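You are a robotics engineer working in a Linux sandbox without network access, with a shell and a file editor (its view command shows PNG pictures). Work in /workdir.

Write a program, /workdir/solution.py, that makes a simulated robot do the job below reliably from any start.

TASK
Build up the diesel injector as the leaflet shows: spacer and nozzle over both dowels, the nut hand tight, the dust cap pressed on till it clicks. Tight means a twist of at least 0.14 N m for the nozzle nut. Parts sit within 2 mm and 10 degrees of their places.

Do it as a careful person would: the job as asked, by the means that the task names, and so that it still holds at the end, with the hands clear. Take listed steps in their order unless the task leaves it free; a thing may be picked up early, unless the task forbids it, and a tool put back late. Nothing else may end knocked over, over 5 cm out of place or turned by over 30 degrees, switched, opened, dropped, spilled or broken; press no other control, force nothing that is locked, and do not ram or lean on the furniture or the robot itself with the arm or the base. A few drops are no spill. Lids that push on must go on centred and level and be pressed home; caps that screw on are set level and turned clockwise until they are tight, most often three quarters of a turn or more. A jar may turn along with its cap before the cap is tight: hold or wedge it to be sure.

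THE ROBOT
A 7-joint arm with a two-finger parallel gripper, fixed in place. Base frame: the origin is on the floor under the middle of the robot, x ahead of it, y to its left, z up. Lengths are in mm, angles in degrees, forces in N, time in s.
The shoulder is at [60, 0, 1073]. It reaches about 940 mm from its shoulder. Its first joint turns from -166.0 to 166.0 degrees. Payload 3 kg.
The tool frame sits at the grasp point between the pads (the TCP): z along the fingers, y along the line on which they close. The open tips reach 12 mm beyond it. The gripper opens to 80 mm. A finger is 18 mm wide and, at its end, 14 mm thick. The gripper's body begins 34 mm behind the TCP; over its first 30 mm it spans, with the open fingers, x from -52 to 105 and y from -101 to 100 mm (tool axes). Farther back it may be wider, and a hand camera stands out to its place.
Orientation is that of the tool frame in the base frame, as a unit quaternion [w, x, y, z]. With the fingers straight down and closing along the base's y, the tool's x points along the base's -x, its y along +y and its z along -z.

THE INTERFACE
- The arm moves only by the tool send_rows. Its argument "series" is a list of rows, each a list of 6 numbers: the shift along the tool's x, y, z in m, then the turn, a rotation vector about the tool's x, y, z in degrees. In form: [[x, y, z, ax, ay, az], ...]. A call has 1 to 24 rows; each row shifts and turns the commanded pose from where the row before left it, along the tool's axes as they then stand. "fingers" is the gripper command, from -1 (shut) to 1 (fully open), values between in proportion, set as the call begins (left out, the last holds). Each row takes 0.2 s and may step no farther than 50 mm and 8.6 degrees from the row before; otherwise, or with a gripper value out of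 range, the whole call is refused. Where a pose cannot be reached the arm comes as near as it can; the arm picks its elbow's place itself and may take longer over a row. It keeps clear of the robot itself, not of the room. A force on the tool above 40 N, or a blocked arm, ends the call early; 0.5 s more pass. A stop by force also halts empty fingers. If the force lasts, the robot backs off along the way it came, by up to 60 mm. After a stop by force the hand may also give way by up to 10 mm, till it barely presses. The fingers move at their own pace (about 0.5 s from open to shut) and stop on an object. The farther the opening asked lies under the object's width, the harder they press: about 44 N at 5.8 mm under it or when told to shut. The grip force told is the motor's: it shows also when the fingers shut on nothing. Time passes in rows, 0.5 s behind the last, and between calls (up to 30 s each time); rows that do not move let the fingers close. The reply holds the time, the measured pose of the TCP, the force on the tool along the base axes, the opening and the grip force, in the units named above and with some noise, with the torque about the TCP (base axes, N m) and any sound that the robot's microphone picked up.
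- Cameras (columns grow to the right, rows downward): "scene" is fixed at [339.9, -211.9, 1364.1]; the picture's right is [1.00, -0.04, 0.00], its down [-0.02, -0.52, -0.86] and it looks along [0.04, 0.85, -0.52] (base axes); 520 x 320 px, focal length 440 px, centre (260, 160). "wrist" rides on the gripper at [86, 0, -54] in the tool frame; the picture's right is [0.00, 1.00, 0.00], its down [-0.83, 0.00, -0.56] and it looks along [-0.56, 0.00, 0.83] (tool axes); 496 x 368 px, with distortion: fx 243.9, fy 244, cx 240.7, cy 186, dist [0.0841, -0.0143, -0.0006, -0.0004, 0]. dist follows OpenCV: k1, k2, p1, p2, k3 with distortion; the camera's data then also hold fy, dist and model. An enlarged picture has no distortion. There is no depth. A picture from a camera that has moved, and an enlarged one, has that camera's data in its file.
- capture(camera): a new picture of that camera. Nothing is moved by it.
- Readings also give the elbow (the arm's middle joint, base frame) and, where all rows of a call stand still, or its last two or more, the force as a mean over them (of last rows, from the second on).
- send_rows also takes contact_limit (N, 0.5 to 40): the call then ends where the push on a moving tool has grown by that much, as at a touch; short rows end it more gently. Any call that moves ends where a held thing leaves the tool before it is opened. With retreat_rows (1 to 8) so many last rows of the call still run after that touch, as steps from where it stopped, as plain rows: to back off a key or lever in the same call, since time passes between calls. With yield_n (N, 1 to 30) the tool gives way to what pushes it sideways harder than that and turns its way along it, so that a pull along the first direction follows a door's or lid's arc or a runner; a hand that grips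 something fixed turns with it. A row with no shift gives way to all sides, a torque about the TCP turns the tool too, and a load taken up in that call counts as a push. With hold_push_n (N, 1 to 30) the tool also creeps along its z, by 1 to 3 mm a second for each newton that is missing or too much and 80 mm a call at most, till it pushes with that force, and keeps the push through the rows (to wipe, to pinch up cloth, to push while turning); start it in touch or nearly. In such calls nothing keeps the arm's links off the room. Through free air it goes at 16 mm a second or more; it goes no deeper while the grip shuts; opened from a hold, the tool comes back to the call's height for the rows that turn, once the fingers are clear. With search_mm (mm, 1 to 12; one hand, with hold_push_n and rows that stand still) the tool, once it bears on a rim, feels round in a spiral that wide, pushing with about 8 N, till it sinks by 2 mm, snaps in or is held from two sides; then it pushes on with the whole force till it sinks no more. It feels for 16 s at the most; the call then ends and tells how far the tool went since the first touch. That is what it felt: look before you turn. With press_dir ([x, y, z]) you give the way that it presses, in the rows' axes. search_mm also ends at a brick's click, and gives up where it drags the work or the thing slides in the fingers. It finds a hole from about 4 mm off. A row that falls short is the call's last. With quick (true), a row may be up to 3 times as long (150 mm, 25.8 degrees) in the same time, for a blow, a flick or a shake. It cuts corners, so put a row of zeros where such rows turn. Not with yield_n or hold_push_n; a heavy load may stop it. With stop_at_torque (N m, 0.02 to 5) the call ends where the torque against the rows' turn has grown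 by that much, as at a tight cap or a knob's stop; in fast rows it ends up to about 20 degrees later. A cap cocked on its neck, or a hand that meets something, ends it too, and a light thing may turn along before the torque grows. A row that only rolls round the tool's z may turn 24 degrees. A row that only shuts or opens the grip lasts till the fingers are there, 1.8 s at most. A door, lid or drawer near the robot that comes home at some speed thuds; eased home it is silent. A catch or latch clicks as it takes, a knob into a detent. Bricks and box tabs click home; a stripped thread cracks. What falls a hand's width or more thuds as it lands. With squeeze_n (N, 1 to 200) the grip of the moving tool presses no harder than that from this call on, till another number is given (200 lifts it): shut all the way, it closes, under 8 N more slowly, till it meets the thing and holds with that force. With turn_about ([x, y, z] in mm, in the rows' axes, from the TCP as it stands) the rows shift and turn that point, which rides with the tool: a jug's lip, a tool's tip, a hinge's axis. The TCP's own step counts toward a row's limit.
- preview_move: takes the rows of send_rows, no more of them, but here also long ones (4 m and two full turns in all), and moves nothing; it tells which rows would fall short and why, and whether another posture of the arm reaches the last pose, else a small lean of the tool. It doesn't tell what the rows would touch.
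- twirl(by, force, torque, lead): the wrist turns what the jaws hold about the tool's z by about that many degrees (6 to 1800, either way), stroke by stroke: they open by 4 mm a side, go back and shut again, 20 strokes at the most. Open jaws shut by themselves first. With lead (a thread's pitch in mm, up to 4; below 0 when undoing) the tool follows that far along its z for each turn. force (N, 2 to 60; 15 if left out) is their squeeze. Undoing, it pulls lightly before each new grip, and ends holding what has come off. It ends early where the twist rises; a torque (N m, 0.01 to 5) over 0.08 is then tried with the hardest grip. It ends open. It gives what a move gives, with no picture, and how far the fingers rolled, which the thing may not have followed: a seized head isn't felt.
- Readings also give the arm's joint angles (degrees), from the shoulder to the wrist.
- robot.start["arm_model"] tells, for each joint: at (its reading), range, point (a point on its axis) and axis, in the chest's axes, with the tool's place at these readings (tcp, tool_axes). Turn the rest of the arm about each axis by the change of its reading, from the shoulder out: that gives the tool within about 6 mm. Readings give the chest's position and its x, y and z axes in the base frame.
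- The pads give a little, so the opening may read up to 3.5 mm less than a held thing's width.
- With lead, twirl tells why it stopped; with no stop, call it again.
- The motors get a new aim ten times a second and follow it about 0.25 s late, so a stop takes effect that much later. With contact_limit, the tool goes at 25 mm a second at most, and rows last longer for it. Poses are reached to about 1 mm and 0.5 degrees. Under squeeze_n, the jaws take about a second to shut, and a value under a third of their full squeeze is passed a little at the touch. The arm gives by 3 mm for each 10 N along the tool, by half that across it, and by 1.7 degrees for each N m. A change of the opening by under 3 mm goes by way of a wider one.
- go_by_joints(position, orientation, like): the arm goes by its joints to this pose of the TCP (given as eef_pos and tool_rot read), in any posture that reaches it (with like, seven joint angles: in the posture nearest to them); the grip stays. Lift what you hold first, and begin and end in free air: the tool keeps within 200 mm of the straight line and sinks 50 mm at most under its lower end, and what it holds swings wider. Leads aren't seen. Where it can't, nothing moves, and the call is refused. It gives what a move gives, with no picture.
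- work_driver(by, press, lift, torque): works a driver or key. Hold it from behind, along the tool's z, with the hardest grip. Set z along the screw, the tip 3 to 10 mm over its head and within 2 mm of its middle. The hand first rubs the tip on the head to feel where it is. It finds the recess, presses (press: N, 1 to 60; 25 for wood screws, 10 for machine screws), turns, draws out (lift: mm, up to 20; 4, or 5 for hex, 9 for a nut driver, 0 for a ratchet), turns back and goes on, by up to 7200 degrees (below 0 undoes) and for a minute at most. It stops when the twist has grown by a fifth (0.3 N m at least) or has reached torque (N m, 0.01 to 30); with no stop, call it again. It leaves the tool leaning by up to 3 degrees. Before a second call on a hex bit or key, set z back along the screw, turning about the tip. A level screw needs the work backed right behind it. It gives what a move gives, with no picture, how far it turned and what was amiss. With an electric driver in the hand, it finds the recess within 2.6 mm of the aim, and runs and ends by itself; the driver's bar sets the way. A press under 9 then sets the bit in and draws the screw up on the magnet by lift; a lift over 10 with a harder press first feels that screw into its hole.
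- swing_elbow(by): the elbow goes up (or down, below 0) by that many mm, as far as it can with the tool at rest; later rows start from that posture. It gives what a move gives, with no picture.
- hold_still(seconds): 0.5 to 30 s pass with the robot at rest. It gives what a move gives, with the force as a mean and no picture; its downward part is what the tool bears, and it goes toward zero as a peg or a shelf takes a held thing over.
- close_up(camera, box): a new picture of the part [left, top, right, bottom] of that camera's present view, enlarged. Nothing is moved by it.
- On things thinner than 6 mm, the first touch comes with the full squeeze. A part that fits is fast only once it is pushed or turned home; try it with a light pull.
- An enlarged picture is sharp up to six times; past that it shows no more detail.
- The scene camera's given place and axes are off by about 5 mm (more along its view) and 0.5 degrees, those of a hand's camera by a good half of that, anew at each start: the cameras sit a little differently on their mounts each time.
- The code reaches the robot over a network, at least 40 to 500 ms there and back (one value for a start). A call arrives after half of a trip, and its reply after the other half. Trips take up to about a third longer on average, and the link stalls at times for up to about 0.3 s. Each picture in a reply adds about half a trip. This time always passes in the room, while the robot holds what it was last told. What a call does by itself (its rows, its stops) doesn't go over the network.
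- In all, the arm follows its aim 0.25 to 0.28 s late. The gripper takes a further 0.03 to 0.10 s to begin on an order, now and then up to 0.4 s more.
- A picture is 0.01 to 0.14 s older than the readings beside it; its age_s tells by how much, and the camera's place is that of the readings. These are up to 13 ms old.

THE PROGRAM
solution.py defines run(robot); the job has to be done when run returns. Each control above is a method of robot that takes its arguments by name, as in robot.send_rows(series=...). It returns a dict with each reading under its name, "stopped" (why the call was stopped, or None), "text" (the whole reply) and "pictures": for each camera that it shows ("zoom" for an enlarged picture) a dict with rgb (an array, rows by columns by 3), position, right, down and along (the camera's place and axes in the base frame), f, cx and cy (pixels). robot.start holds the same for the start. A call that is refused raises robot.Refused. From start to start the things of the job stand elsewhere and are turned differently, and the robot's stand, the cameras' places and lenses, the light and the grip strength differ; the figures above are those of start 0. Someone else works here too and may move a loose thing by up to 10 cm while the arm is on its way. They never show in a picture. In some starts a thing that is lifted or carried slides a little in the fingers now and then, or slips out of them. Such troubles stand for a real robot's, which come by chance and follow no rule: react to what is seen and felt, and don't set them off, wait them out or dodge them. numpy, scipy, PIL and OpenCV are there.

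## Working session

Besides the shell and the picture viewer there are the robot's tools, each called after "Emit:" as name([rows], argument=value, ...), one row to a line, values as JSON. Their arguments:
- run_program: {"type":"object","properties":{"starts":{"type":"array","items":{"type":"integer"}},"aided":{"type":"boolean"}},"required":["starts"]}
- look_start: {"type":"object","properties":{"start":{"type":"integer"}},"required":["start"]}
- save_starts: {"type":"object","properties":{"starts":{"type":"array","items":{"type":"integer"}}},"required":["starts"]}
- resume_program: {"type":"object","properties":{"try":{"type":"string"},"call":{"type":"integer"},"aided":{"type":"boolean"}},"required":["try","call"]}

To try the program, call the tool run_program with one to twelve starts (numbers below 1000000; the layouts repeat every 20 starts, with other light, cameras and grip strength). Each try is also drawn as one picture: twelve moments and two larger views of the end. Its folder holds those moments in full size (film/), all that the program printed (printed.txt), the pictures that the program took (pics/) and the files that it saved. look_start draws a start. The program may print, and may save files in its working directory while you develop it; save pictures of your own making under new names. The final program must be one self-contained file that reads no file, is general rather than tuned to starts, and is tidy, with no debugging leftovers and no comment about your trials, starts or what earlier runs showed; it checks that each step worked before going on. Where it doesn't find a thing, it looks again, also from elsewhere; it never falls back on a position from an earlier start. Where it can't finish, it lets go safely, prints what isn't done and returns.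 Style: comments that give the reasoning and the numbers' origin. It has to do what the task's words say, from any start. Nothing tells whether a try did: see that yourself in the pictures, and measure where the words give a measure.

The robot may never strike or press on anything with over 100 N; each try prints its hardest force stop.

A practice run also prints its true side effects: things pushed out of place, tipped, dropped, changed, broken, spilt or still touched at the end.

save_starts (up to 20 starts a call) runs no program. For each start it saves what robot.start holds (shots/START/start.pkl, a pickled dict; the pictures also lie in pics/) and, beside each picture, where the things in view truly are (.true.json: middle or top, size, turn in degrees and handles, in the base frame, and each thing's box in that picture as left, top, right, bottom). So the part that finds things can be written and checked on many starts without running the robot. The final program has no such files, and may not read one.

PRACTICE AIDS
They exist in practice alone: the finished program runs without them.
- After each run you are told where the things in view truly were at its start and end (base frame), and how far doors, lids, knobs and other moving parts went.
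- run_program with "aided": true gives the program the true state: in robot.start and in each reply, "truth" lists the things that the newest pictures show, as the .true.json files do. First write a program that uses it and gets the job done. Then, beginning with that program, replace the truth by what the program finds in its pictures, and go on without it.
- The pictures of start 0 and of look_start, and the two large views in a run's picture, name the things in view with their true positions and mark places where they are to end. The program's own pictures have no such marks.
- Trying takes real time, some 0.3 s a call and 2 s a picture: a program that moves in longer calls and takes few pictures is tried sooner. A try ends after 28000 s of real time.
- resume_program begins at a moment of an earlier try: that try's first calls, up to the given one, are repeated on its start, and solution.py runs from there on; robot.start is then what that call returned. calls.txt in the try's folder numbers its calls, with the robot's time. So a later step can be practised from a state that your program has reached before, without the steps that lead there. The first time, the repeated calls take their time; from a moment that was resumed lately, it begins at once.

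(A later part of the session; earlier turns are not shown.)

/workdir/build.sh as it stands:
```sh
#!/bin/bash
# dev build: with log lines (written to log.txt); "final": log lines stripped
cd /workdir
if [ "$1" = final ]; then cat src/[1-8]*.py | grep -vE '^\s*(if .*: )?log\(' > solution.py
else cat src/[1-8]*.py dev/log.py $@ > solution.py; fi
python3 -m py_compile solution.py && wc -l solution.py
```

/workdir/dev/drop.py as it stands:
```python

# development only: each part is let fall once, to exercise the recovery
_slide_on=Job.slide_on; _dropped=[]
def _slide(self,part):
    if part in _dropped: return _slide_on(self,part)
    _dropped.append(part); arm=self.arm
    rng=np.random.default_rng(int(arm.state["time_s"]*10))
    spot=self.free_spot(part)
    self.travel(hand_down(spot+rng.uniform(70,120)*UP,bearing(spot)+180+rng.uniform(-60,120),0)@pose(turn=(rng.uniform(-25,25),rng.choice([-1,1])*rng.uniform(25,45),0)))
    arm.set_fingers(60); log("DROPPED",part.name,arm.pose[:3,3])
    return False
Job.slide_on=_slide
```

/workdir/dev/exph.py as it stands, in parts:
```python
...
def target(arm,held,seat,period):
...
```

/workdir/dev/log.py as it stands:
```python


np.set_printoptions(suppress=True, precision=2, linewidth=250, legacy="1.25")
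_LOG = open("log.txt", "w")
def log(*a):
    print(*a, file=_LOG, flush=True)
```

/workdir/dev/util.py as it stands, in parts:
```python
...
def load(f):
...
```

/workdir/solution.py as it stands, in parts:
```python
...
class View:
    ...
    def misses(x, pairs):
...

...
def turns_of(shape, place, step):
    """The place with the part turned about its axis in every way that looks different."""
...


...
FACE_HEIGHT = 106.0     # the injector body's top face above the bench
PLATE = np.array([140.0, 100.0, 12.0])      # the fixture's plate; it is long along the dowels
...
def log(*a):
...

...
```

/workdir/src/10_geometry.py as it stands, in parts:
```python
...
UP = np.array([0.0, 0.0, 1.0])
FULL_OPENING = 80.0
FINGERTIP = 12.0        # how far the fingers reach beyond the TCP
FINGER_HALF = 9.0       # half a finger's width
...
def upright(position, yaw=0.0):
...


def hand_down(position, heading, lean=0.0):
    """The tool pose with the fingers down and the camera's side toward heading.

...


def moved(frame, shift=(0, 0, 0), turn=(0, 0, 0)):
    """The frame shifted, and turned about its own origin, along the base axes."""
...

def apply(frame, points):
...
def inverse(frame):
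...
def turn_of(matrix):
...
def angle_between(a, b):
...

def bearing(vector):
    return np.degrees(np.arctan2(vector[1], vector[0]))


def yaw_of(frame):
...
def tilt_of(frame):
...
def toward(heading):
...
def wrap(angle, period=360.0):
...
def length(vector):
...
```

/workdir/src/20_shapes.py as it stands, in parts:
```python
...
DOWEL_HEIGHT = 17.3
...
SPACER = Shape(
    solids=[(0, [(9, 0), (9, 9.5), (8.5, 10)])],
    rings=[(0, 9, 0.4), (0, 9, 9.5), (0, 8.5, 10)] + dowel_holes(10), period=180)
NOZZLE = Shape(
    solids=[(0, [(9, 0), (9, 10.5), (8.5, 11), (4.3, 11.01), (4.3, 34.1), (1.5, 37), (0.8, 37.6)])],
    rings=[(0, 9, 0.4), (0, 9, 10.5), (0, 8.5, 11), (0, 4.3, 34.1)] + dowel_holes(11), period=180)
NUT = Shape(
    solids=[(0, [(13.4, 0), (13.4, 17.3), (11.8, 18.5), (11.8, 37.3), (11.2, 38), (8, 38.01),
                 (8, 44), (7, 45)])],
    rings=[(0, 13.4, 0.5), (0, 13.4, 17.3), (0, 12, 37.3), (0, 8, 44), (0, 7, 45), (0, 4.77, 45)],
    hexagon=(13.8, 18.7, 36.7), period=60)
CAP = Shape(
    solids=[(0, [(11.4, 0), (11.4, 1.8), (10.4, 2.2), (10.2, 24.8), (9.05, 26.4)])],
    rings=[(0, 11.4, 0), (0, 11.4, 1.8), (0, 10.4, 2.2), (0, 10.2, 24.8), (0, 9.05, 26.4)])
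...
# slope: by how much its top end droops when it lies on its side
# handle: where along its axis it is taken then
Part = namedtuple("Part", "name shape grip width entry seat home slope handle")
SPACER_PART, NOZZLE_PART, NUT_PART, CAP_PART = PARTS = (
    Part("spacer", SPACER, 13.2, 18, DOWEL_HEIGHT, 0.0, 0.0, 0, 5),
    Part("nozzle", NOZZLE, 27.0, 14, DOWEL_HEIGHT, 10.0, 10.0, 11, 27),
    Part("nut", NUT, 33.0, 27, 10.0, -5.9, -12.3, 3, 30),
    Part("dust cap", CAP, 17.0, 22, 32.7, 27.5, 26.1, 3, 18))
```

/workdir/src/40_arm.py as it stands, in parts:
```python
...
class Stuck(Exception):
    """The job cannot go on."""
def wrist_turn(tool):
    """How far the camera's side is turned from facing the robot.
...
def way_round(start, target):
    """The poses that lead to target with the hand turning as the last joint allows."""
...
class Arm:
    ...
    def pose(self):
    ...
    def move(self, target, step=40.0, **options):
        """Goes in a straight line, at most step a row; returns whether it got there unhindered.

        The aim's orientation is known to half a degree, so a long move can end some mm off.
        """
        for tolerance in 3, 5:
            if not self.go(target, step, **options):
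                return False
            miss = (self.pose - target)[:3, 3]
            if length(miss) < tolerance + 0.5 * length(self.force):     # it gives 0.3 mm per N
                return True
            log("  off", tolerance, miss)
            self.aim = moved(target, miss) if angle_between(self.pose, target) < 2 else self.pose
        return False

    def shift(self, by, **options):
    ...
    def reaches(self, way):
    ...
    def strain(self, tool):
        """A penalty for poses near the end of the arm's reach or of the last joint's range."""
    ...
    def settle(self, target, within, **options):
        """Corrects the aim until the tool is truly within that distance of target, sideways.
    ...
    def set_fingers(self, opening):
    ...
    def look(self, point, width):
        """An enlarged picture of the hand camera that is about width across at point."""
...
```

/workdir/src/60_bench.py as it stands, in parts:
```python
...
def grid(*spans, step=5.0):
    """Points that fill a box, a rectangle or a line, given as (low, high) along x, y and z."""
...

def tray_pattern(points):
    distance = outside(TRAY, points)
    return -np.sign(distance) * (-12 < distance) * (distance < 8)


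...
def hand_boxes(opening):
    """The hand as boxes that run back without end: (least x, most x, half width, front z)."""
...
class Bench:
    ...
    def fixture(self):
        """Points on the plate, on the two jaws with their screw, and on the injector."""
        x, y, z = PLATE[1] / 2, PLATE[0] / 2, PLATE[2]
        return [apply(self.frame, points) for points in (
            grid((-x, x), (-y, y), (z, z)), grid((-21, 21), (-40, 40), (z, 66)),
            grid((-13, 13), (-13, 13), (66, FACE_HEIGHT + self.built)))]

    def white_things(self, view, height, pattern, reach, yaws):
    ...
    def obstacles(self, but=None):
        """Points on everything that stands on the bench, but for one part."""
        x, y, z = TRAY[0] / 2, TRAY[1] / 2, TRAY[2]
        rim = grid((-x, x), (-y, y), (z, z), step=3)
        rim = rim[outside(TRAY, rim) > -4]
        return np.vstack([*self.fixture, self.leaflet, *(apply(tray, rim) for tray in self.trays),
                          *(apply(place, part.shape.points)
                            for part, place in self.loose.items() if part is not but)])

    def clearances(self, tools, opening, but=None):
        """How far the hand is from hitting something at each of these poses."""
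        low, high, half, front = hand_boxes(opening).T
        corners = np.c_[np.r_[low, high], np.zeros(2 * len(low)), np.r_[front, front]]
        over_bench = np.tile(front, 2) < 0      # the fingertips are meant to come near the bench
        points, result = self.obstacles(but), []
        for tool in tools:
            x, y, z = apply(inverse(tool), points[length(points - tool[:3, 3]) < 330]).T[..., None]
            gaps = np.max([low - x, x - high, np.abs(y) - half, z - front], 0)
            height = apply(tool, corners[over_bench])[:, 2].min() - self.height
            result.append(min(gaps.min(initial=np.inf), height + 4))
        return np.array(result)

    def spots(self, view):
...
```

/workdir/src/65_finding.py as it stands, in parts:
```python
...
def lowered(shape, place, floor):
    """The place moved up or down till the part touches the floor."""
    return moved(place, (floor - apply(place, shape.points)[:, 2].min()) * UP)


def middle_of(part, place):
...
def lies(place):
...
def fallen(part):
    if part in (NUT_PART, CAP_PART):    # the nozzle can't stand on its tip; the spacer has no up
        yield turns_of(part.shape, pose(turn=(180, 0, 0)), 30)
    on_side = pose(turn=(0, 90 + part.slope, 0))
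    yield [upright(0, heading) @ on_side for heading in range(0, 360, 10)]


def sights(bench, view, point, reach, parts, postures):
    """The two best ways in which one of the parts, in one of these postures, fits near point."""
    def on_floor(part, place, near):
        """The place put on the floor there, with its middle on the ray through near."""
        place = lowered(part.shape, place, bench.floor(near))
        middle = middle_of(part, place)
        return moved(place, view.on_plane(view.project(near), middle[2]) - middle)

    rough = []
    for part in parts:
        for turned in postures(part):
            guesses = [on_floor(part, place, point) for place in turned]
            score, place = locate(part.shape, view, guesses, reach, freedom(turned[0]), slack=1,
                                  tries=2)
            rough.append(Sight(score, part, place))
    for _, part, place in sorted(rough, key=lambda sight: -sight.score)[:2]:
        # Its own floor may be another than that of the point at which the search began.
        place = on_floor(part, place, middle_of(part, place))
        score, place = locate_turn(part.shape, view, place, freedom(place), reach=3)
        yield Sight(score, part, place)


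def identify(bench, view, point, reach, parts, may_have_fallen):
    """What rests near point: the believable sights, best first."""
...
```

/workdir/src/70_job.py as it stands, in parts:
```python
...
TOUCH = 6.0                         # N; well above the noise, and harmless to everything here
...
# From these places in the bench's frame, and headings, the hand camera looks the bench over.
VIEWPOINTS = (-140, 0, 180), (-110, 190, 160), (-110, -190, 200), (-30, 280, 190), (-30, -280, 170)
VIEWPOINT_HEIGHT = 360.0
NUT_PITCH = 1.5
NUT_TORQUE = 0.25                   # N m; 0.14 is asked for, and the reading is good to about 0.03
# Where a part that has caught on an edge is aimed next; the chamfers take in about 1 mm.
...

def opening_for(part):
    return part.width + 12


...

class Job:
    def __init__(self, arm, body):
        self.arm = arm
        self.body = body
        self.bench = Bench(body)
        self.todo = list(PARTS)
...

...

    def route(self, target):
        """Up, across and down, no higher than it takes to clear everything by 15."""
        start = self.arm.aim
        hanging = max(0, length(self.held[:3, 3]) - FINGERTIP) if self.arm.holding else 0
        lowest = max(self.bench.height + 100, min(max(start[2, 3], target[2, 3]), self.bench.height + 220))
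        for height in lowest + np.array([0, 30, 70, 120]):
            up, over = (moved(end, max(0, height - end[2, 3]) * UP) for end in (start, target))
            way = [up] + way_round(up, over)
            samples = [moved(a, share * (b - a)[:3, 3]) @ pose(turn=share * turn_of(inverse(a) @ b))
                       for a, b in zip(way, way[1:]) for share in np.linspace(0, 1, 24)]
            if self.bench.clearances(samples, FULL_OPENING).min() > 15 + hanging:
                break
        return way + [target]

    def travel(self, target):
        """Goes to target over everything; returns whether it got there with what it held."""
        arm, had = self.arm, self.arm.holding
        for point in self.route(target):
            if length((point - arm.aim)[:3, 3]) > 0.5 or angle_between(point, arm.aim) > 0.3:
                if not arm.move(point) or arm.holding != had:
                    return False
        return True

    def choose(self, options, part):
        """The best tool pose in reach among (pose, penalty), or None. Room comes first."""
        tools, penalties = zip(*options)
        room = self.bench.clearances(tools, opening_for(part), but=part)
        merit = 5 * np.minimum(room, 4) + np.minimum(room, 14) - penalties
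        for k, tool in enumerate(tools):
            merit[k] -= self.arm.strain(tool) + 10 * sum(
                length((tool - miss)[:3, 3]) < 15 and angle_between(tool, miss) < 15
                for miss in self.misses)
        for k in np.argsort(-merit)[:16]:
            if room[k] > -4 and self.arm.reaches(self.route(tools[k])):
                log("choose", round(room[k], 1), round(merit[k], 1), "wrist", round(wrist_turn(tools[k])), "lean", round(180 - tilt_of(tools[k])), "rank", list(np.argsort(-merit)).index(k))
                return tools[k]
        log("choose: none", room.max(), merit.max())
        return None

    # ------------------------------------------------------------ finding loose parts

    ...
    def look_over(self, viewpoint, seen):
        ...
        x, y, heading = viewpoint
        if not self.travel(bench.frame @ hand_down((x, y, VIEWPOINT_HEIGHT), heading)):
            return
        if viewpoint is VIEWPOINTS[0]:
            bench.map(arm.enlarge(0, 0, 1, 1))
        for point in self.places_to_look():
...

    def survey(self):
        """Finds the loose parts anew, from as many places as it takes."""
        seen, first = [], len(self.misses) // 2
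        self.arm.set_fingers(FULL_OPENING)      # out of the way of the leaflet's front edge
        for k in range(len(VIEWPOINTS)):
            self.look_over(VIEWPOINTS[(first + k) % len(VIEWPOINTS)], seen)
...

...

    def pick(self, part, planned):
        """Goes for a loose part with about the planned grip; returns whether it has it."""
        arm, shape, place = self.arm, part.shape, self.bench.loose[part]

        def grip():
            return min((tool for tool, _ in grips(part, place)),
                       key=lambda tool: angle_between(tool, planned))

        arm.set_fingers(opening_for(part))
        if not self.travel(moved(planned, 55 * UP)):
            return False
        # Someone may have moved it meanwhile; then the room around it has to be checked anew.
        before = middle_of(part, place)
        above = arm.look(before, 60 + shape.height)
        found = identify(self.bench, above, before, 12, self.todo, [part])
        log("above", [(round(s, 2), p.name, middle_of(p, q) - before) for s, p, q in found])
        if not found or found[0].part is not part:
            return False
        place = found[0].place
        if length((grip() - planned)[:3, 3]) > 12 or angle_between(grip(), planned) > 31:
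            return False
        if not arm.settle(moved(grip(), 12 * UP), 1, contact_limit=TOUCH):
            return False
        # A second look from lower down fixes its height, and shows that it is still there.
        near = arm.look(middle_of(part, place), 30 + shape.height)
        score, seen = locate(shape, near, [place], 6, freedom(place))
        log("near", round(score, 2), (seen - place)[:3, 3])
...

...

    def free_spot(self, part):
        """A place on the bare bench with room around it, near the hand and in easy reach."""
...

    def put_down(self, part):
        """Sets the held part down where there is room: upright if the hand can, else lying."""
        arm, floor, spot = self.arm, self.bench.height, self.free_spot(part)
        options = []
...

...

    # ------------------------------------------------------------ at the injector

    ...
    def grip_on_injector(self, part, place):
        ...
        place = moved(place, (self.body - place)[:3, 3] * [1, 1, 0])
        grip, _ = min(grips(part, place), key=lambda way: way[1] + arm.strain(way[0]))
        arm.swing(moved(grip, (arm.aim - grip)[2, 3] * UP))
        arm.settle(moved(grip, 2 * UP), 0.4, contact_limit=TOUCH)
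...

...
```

View /workdir/dev/m.png

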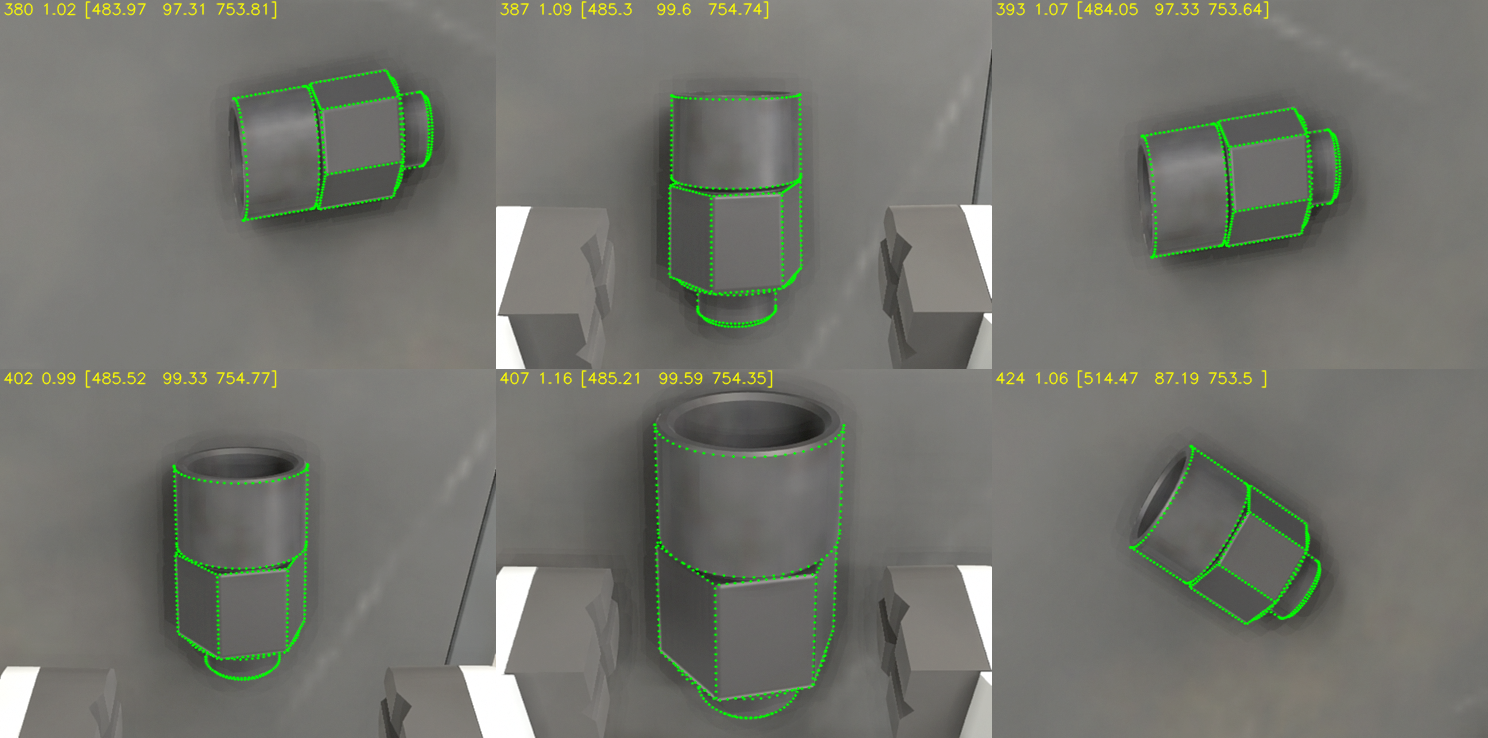

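```bash
cd /workdir && cp -r src dev/src_v2 && python3 - <<'EOF'
import re
def sub(f,a,b):
    s=open(f).read(); assert s.count(a)==1,(f,a,s.count(a)); open(f,'w').write(s.replace(a,b))
f='src/20_shapes.py'
sub(f,'''    rings=[(0, 13.4, 0.5), (0, 13.4, 17.3), (0, 12, 37.3), (0, 8, 44), (0, 7, 45), (0, 4.77, 45)],
''','''    rings=[(0, 11.1, 0), (0, 12.9, 0), (0, 13.4, 0.5), (0, 13.4, 17.3), (0, 12, 37.3), (0, 8, 44),
           (0, 7, 45), (0, 4.77, 45)],
''')
sub(f,'''# handle: where along its axis it is taken then
Part = namedtuple("Part", "name shape grip width entry seat home slope handle")
SPACER_PART, NOZZLE_PART, NUT_PART, CAP_PART = PARTS = (
    Part("spacer", SPACER, 13.2, 18, DOWEL_HEIGHT, 0.0, 0.0, 0, 5),
    Part("nozzle", NOZZLE, 27.0, 14, DOWEL_HEIGHT, 10.0, 10.0, 11, 27),
    Part("nut", NUT, 33.0, 27, 10.0, -5.9, -12.3, 3, 30),
    Part("dust cap", CAP, 17.0, 22, 32.7, 27.5, 26.1, 3, 18))
''','''# handle: where along its axis it is best taken then
# steady: from what tilt it falls back on its foot: 0.8 of that at which its weight is over the rim
Part = namedtuple("Part", "name shape grip width entry seat home slope handle steady")
SPACER_PART, NOZZLE_PART, NUT_PART, CAP_PART = PARTS = (
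    Part("spacer", SPACER, 13.2, 18, DOWEL_HEIGHT, 0.0, 0.0, 0, 9, 48),
    Part("nozzle", NOZZLE, 27.0, 14, DOWEL_HEIGHT, 10.0, 10.0, 11, 27, 29),
    Part("nut", NUT, 33.0, 27, 10.0, -5.9, -12.3, 3, 30, 25),
    Part("dust cap", CAP, 17.0, 22, 32.7, 27.5, 26.1, 3, 18, 30))
''')

f='src/40_arm.py'
sub(f,'''            log("  off", tolerance, miss)
''','''            log("  off", tolerance, miss, self.state["text"].split("\\n")[0] if length(miss) > 9 else "", self.state["joint angles"] if length(miss) > 9 else "")
''')

f='src/60_bench.py'
sub(f,'''        """Points on the plate, on the two jaws with their screw, and on the injector."""
        x, y, z = PLATE[1] / 2, PLATE[0] / 2, PLATE[2]
        return [apply(self.frame, points) for points in (
            grid((-x, x), (-y, y), (z, z)), grid((-21, 21), (-40, 40), (z, 66)),
            grid((-13, 13), (-13, 13), (66, FACE_HEIGHT + self.built)))]
''','''        """Points on each piece of the fixture and the injector. It may stand either way round."""
        x, y, z = PLATE[1] / 2, PLATE[0] / 2, PLATE[2]
        bolts = [grid((-7, 7), (-7, 7), (z + 5, z + 5)) + (37 * i, 57 * j, 0)
                 for i, j in product((-1, 1), repeat=2)]
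        return [apply(self.frame, points) for points in bolts + [
            grid((-x, x), (-y, y), (z, z)),
            grid((-20, 20), (-32, 32), (z + 4, 66)),        # jaws
            grid((-8, 8), (-38, 38), (31, 47)),             # their screw
            grid((-30, 30), (-3, 3), (75, 85)),             # the injector's brass stub
            grid((-13, 13), (-13, 13), (66, FACE_HEIGHT + self.built))]]
''')
sub(f,'''        """Points on everything that stands on the bench, but for one part."""
''','''        """Points on all that stands on the bench, but for one part and what it rests on."""
''')
sub(f,'''        return np.vstack([*self.fixture, self.leaflet, *(apply(tray, rim) for tray in self.trays),
                          *(apply(place, part.shape.points)
                            for part, place in self.loose.items() if part is not but)])

    def clearances(self, tools, opening, but=None):
        """How far the hand is from hitting something at each of these poses."""
        low, high, half, front = hand_boxes(opening).T
        corners = np.c_[np.r_[low, high], np.zeros(2 * len(low)), np.r_[front, front]]
        over_bench = np.tile(front, 2) < 0      # the fingertips are meant to come near the bench
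        points, result = self.obstacles(but), []
        for tool in tools:
            x, y, z = apply(inverse(tool), points[length(points - tool[:3, 3]) < 330]).T[..., None]
            gaps = np.max([low - x, x - high, np.abs(y) - half, z - front], 0)
            height = apply(tool, corners[over_bench])[:, 2].min() - self.height
            result.append(min(gaps.min(initial=np.inf), height + 4))
        return np.array(result)
''','''        points = np.vstack([*self.fixture, self.leaflet, *(apply(tray, rim) for tray in self.trays),
                            *(apply(place, part.shape.points)
                              for part, place in self.loose.items() if part is not but)])
        floor = bottom_of(but.shape, self.loose[but]) if but in self.loose else self.height
        return points[points[:, 2] > floor + 2]

    def clearance(self, obstacles, tool, opening):
        """How far the hand is from hitting something; there is none if it is down on the bench."""
        low, high, half, front = hand_boxes(opening).T
        corners = np.c_[np.r_[low, high], np.zeros(2 * len(low)), np.r_[front, front]]
        # Only the fingertips are meant to come near the bench.
        if apply(tool, corners[corners[:, 2] < 0])[:, 2].min() < self.height + 3:
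            return -np.inf
        x, y, z = apply(inverse(tool), obstacles).T[..., None]
        return np.maximum(np.maximum(low - x, x - high), np.maximum(abs(y) - half, z - front)).min()
''')
sub(f,'''def tray_pattern(points):''','''def bottom_of(shape, place):
    return apply(place, shape.points)[:, 2].min()


def tray_pattern(points):''')

f='src/65_finding.py'
sub(f,'''(floor - apply(place, shape.points)[:, 2].min()) * UP)''','''(floor - bottom_of(shape, place)) * UP)''')
sub(f,'''    on_side = pose(turn=(0, 90 + part.slope, 0))
    yield [upright(0, heading) @ on_side for heading in range(0, 360, 10)]
''','''    for on_side in turns_of(part.shape, pose(turn=(0, 90 + part.slope, 0)), 180)[:1] + (
            [pose(turn=(0, 90 + part.slope, 0)) @ pose(turn=(0, 0, 30))] if part is NUT_PART else []):
        yield [upright(0, heading) @ on_side for heading in range(0, 360, 10)]
''')
EOF
python3 - <<'EOF'
f='/workdir/src/65_finding.py'
s=open(f).read()
a=s.index('    for on_side in turns_of'); b=s.index('def sights')
s=s[:a]+'''    for roll in (0, 30) if part is NUT_PART else (0,):
        on_side = pose(turn=(0, 90 + part.slope, 0)) @ pose(turn=(0, 0, roll))
        yield [upright(0, heading) @ on_side for heading in range(0, 360, 10)]


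'''+s[b:]
open(f,'w').write(s)
EOF
cat > src/68_grips.py <<'EOF'


# ---------------------------------------------------------------- ways to take a part

# The hand can lean this far before its camera (below 0) or its other side meets the bench:
PICK_LEANS = (-33, 48)      # with the fingertips down at the bench
PLACE_LEANS = (-35, 52)     # and with them on the upper half of a part that stands
GAP = 12.0                  # by how much the fingers open wider than the part

# A penalty of 1 weighs as much as 1 mm less room around the hand.
Grip = namedtuple("Grip", "tool opening penalty")
Hold = namedtuple("Hold", "point heading lean width shallowest penalty")


def tips_over(tool, floor):
    """The tool pose, raised if need be to keep the fingertips 1.2 above the floor."""
    lowest = apply(tool, [(side * FINGER_HALF, 0, FINGERTIP) for side in (-1, 1)])[:, 2].min()
    return moved(tool, max(0, floor + 1.2 - lowest) * UP)


def holds_standing(part, place):
    shallowest = place[2, 3] + min(part.shape.height - 6, 13)
    for turn in range(30, 360, 60) if part is NUT_PART else range(0, 360, 10):
        # The fingers hide the nozzle's holes, unless one is in front or they hold it high up.
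        hidden = part is NOZZLE_PART and abs(wrap(turn, 180)) > 25
        for lean in 0, -12, 12, -24, 24:
            yield Hold(place[:3, 3] + (part.grip + 6 * hidden) * UP, yaw_of(place) + turn, lean,
                       part.width, shallowest, abs(lean) / 2 + 5 * hidden)


def holds_upside_down(part, place):
    """The hand can't turn it over in one go, so it is first laid on its side."""
    middle = middle_of(part, place)
    for turn, lean in product(range(0, 360, 30), (PICK_LEANS[0], 0, 25, PICK_LEANS[1])):
        yield Hold(middle, yaw_of(place) + turn, lean, 2 * part.shape.radius, middle[2],
                   (50 - abs(lean)) / 10)


def holds_lying(part, place):
    """To stand it up the hand takes it leaning over its top end, and then leans the other way.

    Any other hold only serves to get it out of a tight spot.
    """
    shape, top = part.shape, bearing(place[:3, 2])
    for along, lean in product({part.handle, *np.linspace(0, shape.height, 5)},
                               (*PICK_LEANS, -25, -15, -1, 1, 15, 30, 40)):
        left = 90 + part.slope - abs(lean) - abs(PLACE_LEANS[lean < 0])
        stands = left < part.steady and 0 <= along - part.handle < 8
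        point = apply(place, along * UP)
        yield Hold(point, top + 180 * (lean > 0), lean, 2 * shape.radius, point[2] - 3,
                   left / 3 + along - part.handle if stands else 18 + abs(lean) / 20)
    middle = middle_of(part, place)
    for side, lean in product((-90, 90), (-25, 0, 20, 40)):      # by its two ends
        yield Hold(middle, top + side, lean, shape.height, middle[2] + 3 - part.slope,
                   20 + abs(lean) / 20)


def grips(part, place):
    """The ways to take a part as it rests, each with a penalty for what makes it worse."""
    holds = (holds_lying if lies(place) else
             holds_upside_down if tilt_of(place) > 90 else holds_standing)
    floor = bottom_of(part.shape, place)
    for point, heading, lean, width, shallowest, penalty in holds(part, place):
        tool = tips_over(hand_down(point, heading, lean), floor)
        yield Grip(tool, width + GAP, penalty)
        # Where room is short the fingers open less, and keep to one side or stay higher up.
        yield Grip(tool, width + GAP / 2, penalty + 4)
        for side in -4, 4:
            yield Grip(moved(tool, side * toward(heading)), width + GAP / 2, penalty + 9)
        yield Grip(tips_over(tool, shallowest), width + GAP / 2, penalty + 12)
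EOF
python3 - <<'EOF'
def sub(f,a,b):
    s=open(f).read(); assert s.count(a)==1,(f,a,s.count(a)); open(f,'w').write(s.replace(a,b))
def cut(f,a,b,new):
    s=open(f).read(); i=s.index(a); j=s.index(b,i); open(f,'w').write(s[:i]+new+s[j:])
f='/workdir/src/70_job.py'
cut(f,'def opening_for(part)','class Job','')
sub(f,'''VIEWPOINTS = (-140, 0, 180), (-110, 190, 160), (-110, -190, 200), (-30, 280, 190), (-30, -280, 170)
''','''VIEWPOINTS = ((-140, 0, 180), (-140, 300, 180), (-140, -300, 180), (0, 80, 90), (0, -80, 270),
              (-60, 200, 150), (-60, -200, 210))
''')
cut(f,'    def route(self','    # ------------------------------------------------------------ finding loose','''    def route(self, target):
        """Up, across and down, no higher than it takes to clear everything by 15."""
        start, bench = self.arm.aim, self.bench
        hanging = max(0, length(self.held[:3, 3]) - FINGERTIP) if self.arm.holding else 0
        lowest = min(max(start[2, 3], target[2, 3]), bench.height + 220)
        obstacles = bench.obstacles()
        for height in lowest + np.array([0, 20, 45, 80, 130, 190]):
            up, over = (moved(end, max(0, height - end[2, 3]) * UP) for end in (start, target))
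            way = [up] + way_round(up, over)
            samples = (moved(a, share * (b - a)[:3, 3]) @ pose(turn=share * turn_of(inverse(a) @ b))
                       for a, b in zip(way, way[1:]) for share in np.linspace(0, 1, 24))
            if height > bench.height + 220 or all(
                    bench.clearance(obstacles, tool, 50) > 15 + hanging for tool in samples):
                break
        return way + [target]

    def travel(self, target):
        """Goes to target over everything; returns whether it got there with what it held."""
        arm, had = self.arm, self.arm.holding
        for point in self.route(target):
            if length((point - arm.aim)[:3, 3]) > 0.5 or angle_between(point, arm.aim) > 0.3:
                if not arm.move(point, CARRYING_STEP if had else 40) or arm.holding != had:
                    return False
        return True

    def choose(self, options, part):
        """The best grip in reach, or None. The first 4 mm of room count sixfold."""
        obstacles, rated = self.bench.obstacles(but=part), []
        for grip in options:
            room = self.bench.clearance(obstacles, grip.tool, grip.opening)
            if room > -4:       # the hand's boxes are a little large, and a light part gives way
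                failures = sum(difference(grip.tool, miss) < 20 for miss in self.misses)
                rated.append((5 * min(room, 4) + min(room, 12) - grip.penalty - 10 * failures
                              - self.arm.strain(grip.tool), grip))
        tried = []
        for merit, grip in sorted(rated, key=lambda entry: -entry[0]):
            if len(tried) < 16 and all(difference(grip.tool, tool) > 9 for tool in tried):
                if self.arm.reaches(self.route(grip.tool)):
                    log("choose", round(self.bench.clearance(obstacles, grip.tool, grip.opening), 1), round(merit, 1), "wrist", round(wrist_turn(grip.tool)), "lean", round(np.degrees(np.arcsin(grip.tool[2, 0]))), "open", round(grip.opening), "pen", round(grip.penalty, 1), "rank", len(tried))
                    return grip
                tried.append(grip.tool)
        log("choose: none", len(rated), len(tried))
        return None

''')
sub(f,'''        if not self.travel(bench.frame @ hand_down((x, y, VIEWPOINT_HEIGHT), heading)):
            return
        if viewpoint is VIEWPOINTS[0]:
''','''        there = self.travel(bench.frame @ hand_down((x, y, VIEWPOINT_HEIGHT), heading))
        if arm.pose[2, 3] < bench.height + 200:
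            return
        arm.set_fingers(FULL_OPENING)       # out of the way of the leaflet's front edge
        if there and viewpoint is VIEWPOINTS[0]:
''')
sub(f,'''        self.arm.set_fingers(FULL_OPENING)      # out of the way of the leaflet's front edge
''','')
cut(f,'    def pick(self','        # A second look from lower','''    def pick(self, part, planned):
        """Goes for a loose part with about the planned grip; returns whether it has it."""
        arm, shape, place = self.arm, part.shape, self.bench.loose[part]
        before = middle_of(part, place)

        def grip():
            wanted = moved(planned.tool, middle_of(part, place) - before)
            return min((way.tool for way in grips(part, place) if way.opening == planned.opening),
                       key=lambda tool: difference(tool, wanted), default=wanted)

        arm.set_fingers(planned.opening)
        if not self.travel(moved(planned.tool, 55 * UP)):
            return False
        # Someone may have moved it meanwhile; then the room around it has to be checked anew.
        above = arm.look(before, 60 + shape.height)
        found = identify(self.bench, above, before, 12, self.todo, [part])
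        log("above", [(round(s, 2), p.name, middle_of(p, q) - before) for s, p, q in found])
        if not found or found[0].part is not part:
            return False
        place = found[0].place
        tool = grip()
        if length((tool - planned.tool)[:3, 3]) > 12 or angle_between(tool, planned.tool) > 31:
            return False
        if not arm.settle(moved(tool, 12 * UP), 1, contact_limit=TOUCH):
            return False
''')
cut(f,'    def free_spot(self','    # ------------------------------------------------------------ at the injector','''    def free_spot(self):
        """A place on the bare bench with room around it, near the hand and far from the edge."""
        bench = self.bench
        spots = apply(bench.frame, grid((-120, 120), (-400, 400), (0, 0), step=15))
        spots = spots[[bench.floor(spot) == bench.height for spot in spots]]
        room = KDTree(bench.obstacles()[:, :2]).query(spots[:, :2])[0]
        return spots[np.argmax(np.minimum(room, 65) - length(spots - self.arm.aim[:3, 3]) / 15
                               - np.abs(length(spots[:, :2]) - 560) / 15)]

    def ways_to_put_down(self, part):
        """The poses that set the held part down on a free spot: best upright, else lying."""
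        arm, floor, spot = self.arm, self.bench.height, self.free_spot()
        for turn, lean in product(range(0, 360, 20), range(-41, 60, 3)):
            place = hand_down(spot, bearing(arm.aim[:3, 1]) + 90 + turn, lean) @ self.held
            place = lowered(part.shape, moved(place, spot - middle_of(part, place)), floor)
            tilt = tilt_of(place)
            penalty = tilt / 2 if tilt < part.steady else 30 + abs(tilt - 90) / 3
            yield Grip(tips_over(place @ inverse(self.held), floor),
                       max(part.width, arm.opening) + GAP,
                       penalty + abs(lean) / 20 + abs(wrap(turn)) / 40)

    def put_down(self, part):
        arm = self.arm
        for _ in range(4):
            way = self.choose(self.ways_to_put_down(part), part)
            if way is None:
                break
            if self.travel(moved(way.tool, 30 * UP)):
                log("put down", way.tool[:3, 3], tilt_of(way.tool @ self.held))
                arm.move(moved(way.tool, -1 * UP), step=4, contact_limit=3)
                self.bench.loose[part] = arm.pose @ self.held
                self.let_go(part)
            if not arm.holding:
                return
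            self.misses.append(way.tool)
        raise Stuck(f"there is no way to put the {part.name} down")

    def let_go(self, part):
        arm = self.arm
        arm.set_fingers(max(part.width, arm.opening if arm.shut else 0) + GAP)
        arm.shift(55 * UP)

    def fetch(self, part):
        """Takes a part from the bench; returns whether the fingers now hold it upright."""
        self.survey()
        if part not in self.bench.loose:
            raise Stuck(f"the {part.name} was not found")
        grip = self.choose(grips(part, self.bench.loose[part]), part)
        if grip is None:
            raise Stuck(f"the fingers can't get at the {part.name}")
        if not self.pick(part, grip):
            self.misses.append(grip.tool)
            return False
        del self.bench.loose[part]
        if tilt_of(self.arm.pose @ self.held) > 30:
            self.put_down(part)
        return self.arm.holding

''')
sub(f,'''        grip, _ = min(grips(part, place), key=lambda way: way[1] + arm.strain(way[0]))
''','''        grip = min(grips(part, place), key=lambda way: way.penalty + arm.strain(way.tool)).tool
''')
sub(f,'''NUT_PITCH = 1.5
''','''CARRYING_STEP = 20.0                # a row; 100 mm/s, so that a part that slips isn't flung
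NUT_PITCH = 1.5
''')
sub('/workdir/src/10_geometry.py','''def bearing(vector):''','''def difference(a, b):
    """How unlike two poses are, with a degree counted as a millimetre."""
    return length((a - b)[:3, 3]) + angle_between(a, b)


def bearing(vector):''')
sub('/workdir/dev/drop.py','self.free_spot(part)','self.free_spot()')
EOF
./build.sh; grep -n 'joint' runs/020_start5/solution.py | head -3; python3 - <<'EOF'
import pickle,glob
d=pickle.load(open(sorted(glob.glob('/workdir/shots/*/start.pkl'))[0],'rb')); print(d.keys()); print(d['text'][:300])
EOF
```

```text
1429 solution.py
450:    The last joint allows about -119 to 209, so the wrap lies in the middle of the gap.
464:    """The poses that lead to target with the hand turning as the last joint allows."""
561:        """A penalty for poses near the end of the arm's reach or of the last joint's range."""
dict_keys(['stopped', 'text', 'time_s', 'eef_pos', 'tool_rot', 'contact_force', 'torque', 'grip_width', 'grasp_force', 'joint angles', 'elbow', 'chest position', 'chest axes', 'pictures', 'arm_model'])
time_s: 0.0
eef_pos: [145.3, 416.0, 1128.8]
tool_rot: [0.0, 0.0, 1.0, 0.0]
contact_force: [0.1, 0.4, -0.9]
torque: [-0.02, 0.01, -0.03]
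grip_width: 80.1
grasp_force: 0.0
joint angles: [77.5, -23.7, 0.8, 134.5, 0.3, 69.2, 78.1]
elbow: [49.4, -50.4, 1397.3]
chest position: [0.0, 0.0, 1073.1]
chest axe
```

```bash
cd /workdir && cat > dev/ed.py <<'EOF'
def sub(f,a,b):
    f='/workdir/src/'+f if '/' not in f else f
    s=open(f).read(); assert s.count(a)==1,(f,a,s.count(a)); open(f,'w').write(s.replace(a,b))
def cut(f,a,b,new):
    f='/workdir/src/'+f if '/' not in f else f
    s=open(f).read(); i=s.index(a); j=s.index(b,i); open(f,'w').write(s[:i]+new+s[j:])
EOF
python3 - <<'EOF'
exec(open('/workdir/dev/ed.py').read())
f='70_job.py'
sub(f,'''            return min((way.tool for way in grips(part, place) if way.opening == planned.opening),
                       key=lambda tool: difference(tool, wanted), default=wanted)
''','''            return min(grips(part, place), key=lambda way: difference(way.tool, wanted)
                       + 10 * abs(way.opening - planned.opening)).tool
''')
sub(f,'''        if not found or found[0].part is not part:
''','''        if not found or found[0].part is not part or lies(found[0].place) != lies(place):
''')
sub(f,'''penalty = tilt / 2 if tilt''','''penalty = max(0, tilt - 8) / 2 if tilt''')
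EOF
cat > dev/drop.py <<'EOF'

# development only: each part is let fall once, to exercise the recovery
_slide_on=Job.slide_on; _dropped=[]
def _slide(self,part):
    if part in _dropped: return _slide_on(self,part)
    _dropped.append(part); arm=self.arm
    rng=np.random.default_rng(int(arm.state["time_s"]*10))
    B=self.bench.frame
    spot=apply(B,(rng.uniform(-70,70),rng.choice([-1,1])*rng.uniform(70,230),0))
    self.travel(hand_down(spot+rng.uniform(70,100)*UP,bearing(spot)+180+rng.uniform(-40,100),0)@pose(turn=(rng.uniform(-15,15),rng.uniform(25,45),0)))
    arm.set_fingers(50); log("DROPPED",part.name,arm.pose[:3,3])
    return False
Job.slide_on=_slide
EOF
./build.sh dev/drop.py
```

```text
1442 solution.py
```

Emit:
run_program(starts=[1,2,10,11])

```text
start 1: the program ran to its end; ended at 714 s after 524 calls; force stops 0; side effects: none; picture: runs/021_start1/film.png
truly, at the start (base frame, mm): spacer disc middle [578.0, 398.0, 745.0], turned -161.0 degrees; injector nozzle middle [768.0, 165.0, 759.0], turned 18.0 degrees; nozzle nut middle [738.0, 49.0, 762.0], turned -61.0 degrees; red dust cap middle [514.0, -6.0, 753.0], turned 107.0 degrees
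truly, at the end (base frame, mm): spacer disc middle [655.0, 70.0, 851.0], turned 91.0 degrees; injector nozzle middle [779.0, -32.0, 747.0], turned 61.0 degrees; nozzle nut middle [738.0, 49.0, 762.0], turned -61.0 degrees; red dust cap middle [514.0, -6.0, 753.0], turned 107.0 degrees; leaflet middle [934.0, 59.0, 873.0], turned -79.0 degrees; white nut tray middle [640.0, -140.0, 746.0], turned -90.0 degrees; white nozzle tray middle [640.0, 280.0, 746.0], turned -90.0 degrees
Stopped: the nozzle could not be put on. Not done: nozzle, nut, dust cap.

start 2: the program ran to its end; ended at 1724 s after 1107 calls; force stops 0; side effects: none; picture: runs/021_start2/film.png
truly, at the start (base frame, mm): spacer disc middle [361.0, 622.0, 745.0], turned -92.0 degrees; injector nozzle middle [300.0, 686.0, 759.0], turned 147.0 degrees; nozzle nut middle [244.0, 406.0, 762.0], turned 4.0 degrees; red dust cap middle [95.0, 493.0, 753.0], turned -5.0 degrees; white nut tray middle [375.0, 460.0, 746.0], turned -45.0 degrees
truly, at the end (base frame, mm): nozzle nut middle [237.0, 619.0, 856.0], turned -37.0 degrees; red dust cap middle [237.0, 619.0, 885.0], turned -124.0 degrees; leaflet middle [455.0, 811.0, 873.0], turned -58.0 degrees; white nut tray middle [375.0, 460.0, 746.0], turned -45.0 degrees; white nozzle tray middle [77.0, 757.0, 746.0], turned -45.0 degrees

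start 10: the program ran to its end; ended at 442 s after 373 calls; force stops 0; side effects: none; picture: runs/021_start10/film.png
truly, at the start (base frame, mm): spacer disc middle [224.0, 434.0, 745.0], turned -126.0 degrees; injector nozzle middle [255.0, 479.0, 759.0], turned -153.0 degrees; nozzle nut middle [194.0, 500.0, 762.0], turned 14.0 degrees; red dust cap middle [344.0, 634.0, 753.0], turned 31.0 degrees; white nut tray middle [481.0, 354.0, 746.0], turned -45.0 degrees; white nozzle tray middle [184.0, 651.0, 746.0], turned -45.0 degrees; leaflet middle [443.0, 742.0, 873.0], turned -46.0 degrees
truly, at the end (base frame, mm): spacer disc middle [343.0, 513.0, 851.0], turned -45.0 degrees; injector nozzle middle [422.0, 304.0, 755.0], turned -64.0 degrees; nozzle nut middle [194.0, 500.0, 762.0], turned 14.0 degrees; red dust cap middle [344.0, 634.0, 753.0], turned 31.0 degrees; white nut tray middle [481.0, 354.0, 746.0], turned -45.0 degrees
Stopped: the nozzle was not found. Not done: nozzle, nut, dust cap.

start 11: the program ran to its end; ended at 965 s after 543 calls; force stops 1, the hardest at 40 N; side effects: none; picture: runs/021_start11/film.png
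truly, at the start (base frame, mm): spacer disc middle [128.0, 401.0, 745.0], turned -35.0 degrees; injector nozzle middle [332.0, 234.0, 759.0], turned 154.0 degrees; nozzle nut middle [373.0, 216.0, 762.0], turned 49.0 degrees; red dust cap middle [410.0, 264.0, 753.0], turned 109.0 degrees; white nut tray middle [516.0, 248.0, 746.0], turned -45.0 degrees
truly, at the end (base frame, mm): spacer disc middle [225.0, 381.0, 745.0], turned 12.0 degrees; injector nozzle middle [332.0, 234.0, 759.0], turned 154.0 degrees; nozzle nut middle [373.0, 216.0, 762.0], turned 49.0 degrees; red dust cap middle [410.0, 264.0, 753.0], turned 109.0 degrees; white nozzle tray middle [219.0, 545.0, 746.0], turned -45.0 degrees; white nut tray middle [516.0, 248.0, 746.0], turned -45.0 degrees; leaflet middle [576.0, 618.0, 873.0], turned -52.0 degrees
Stopped: the fingers can't get at the spacer. Not done: spacer, nozzle, nut, dust cap.
```

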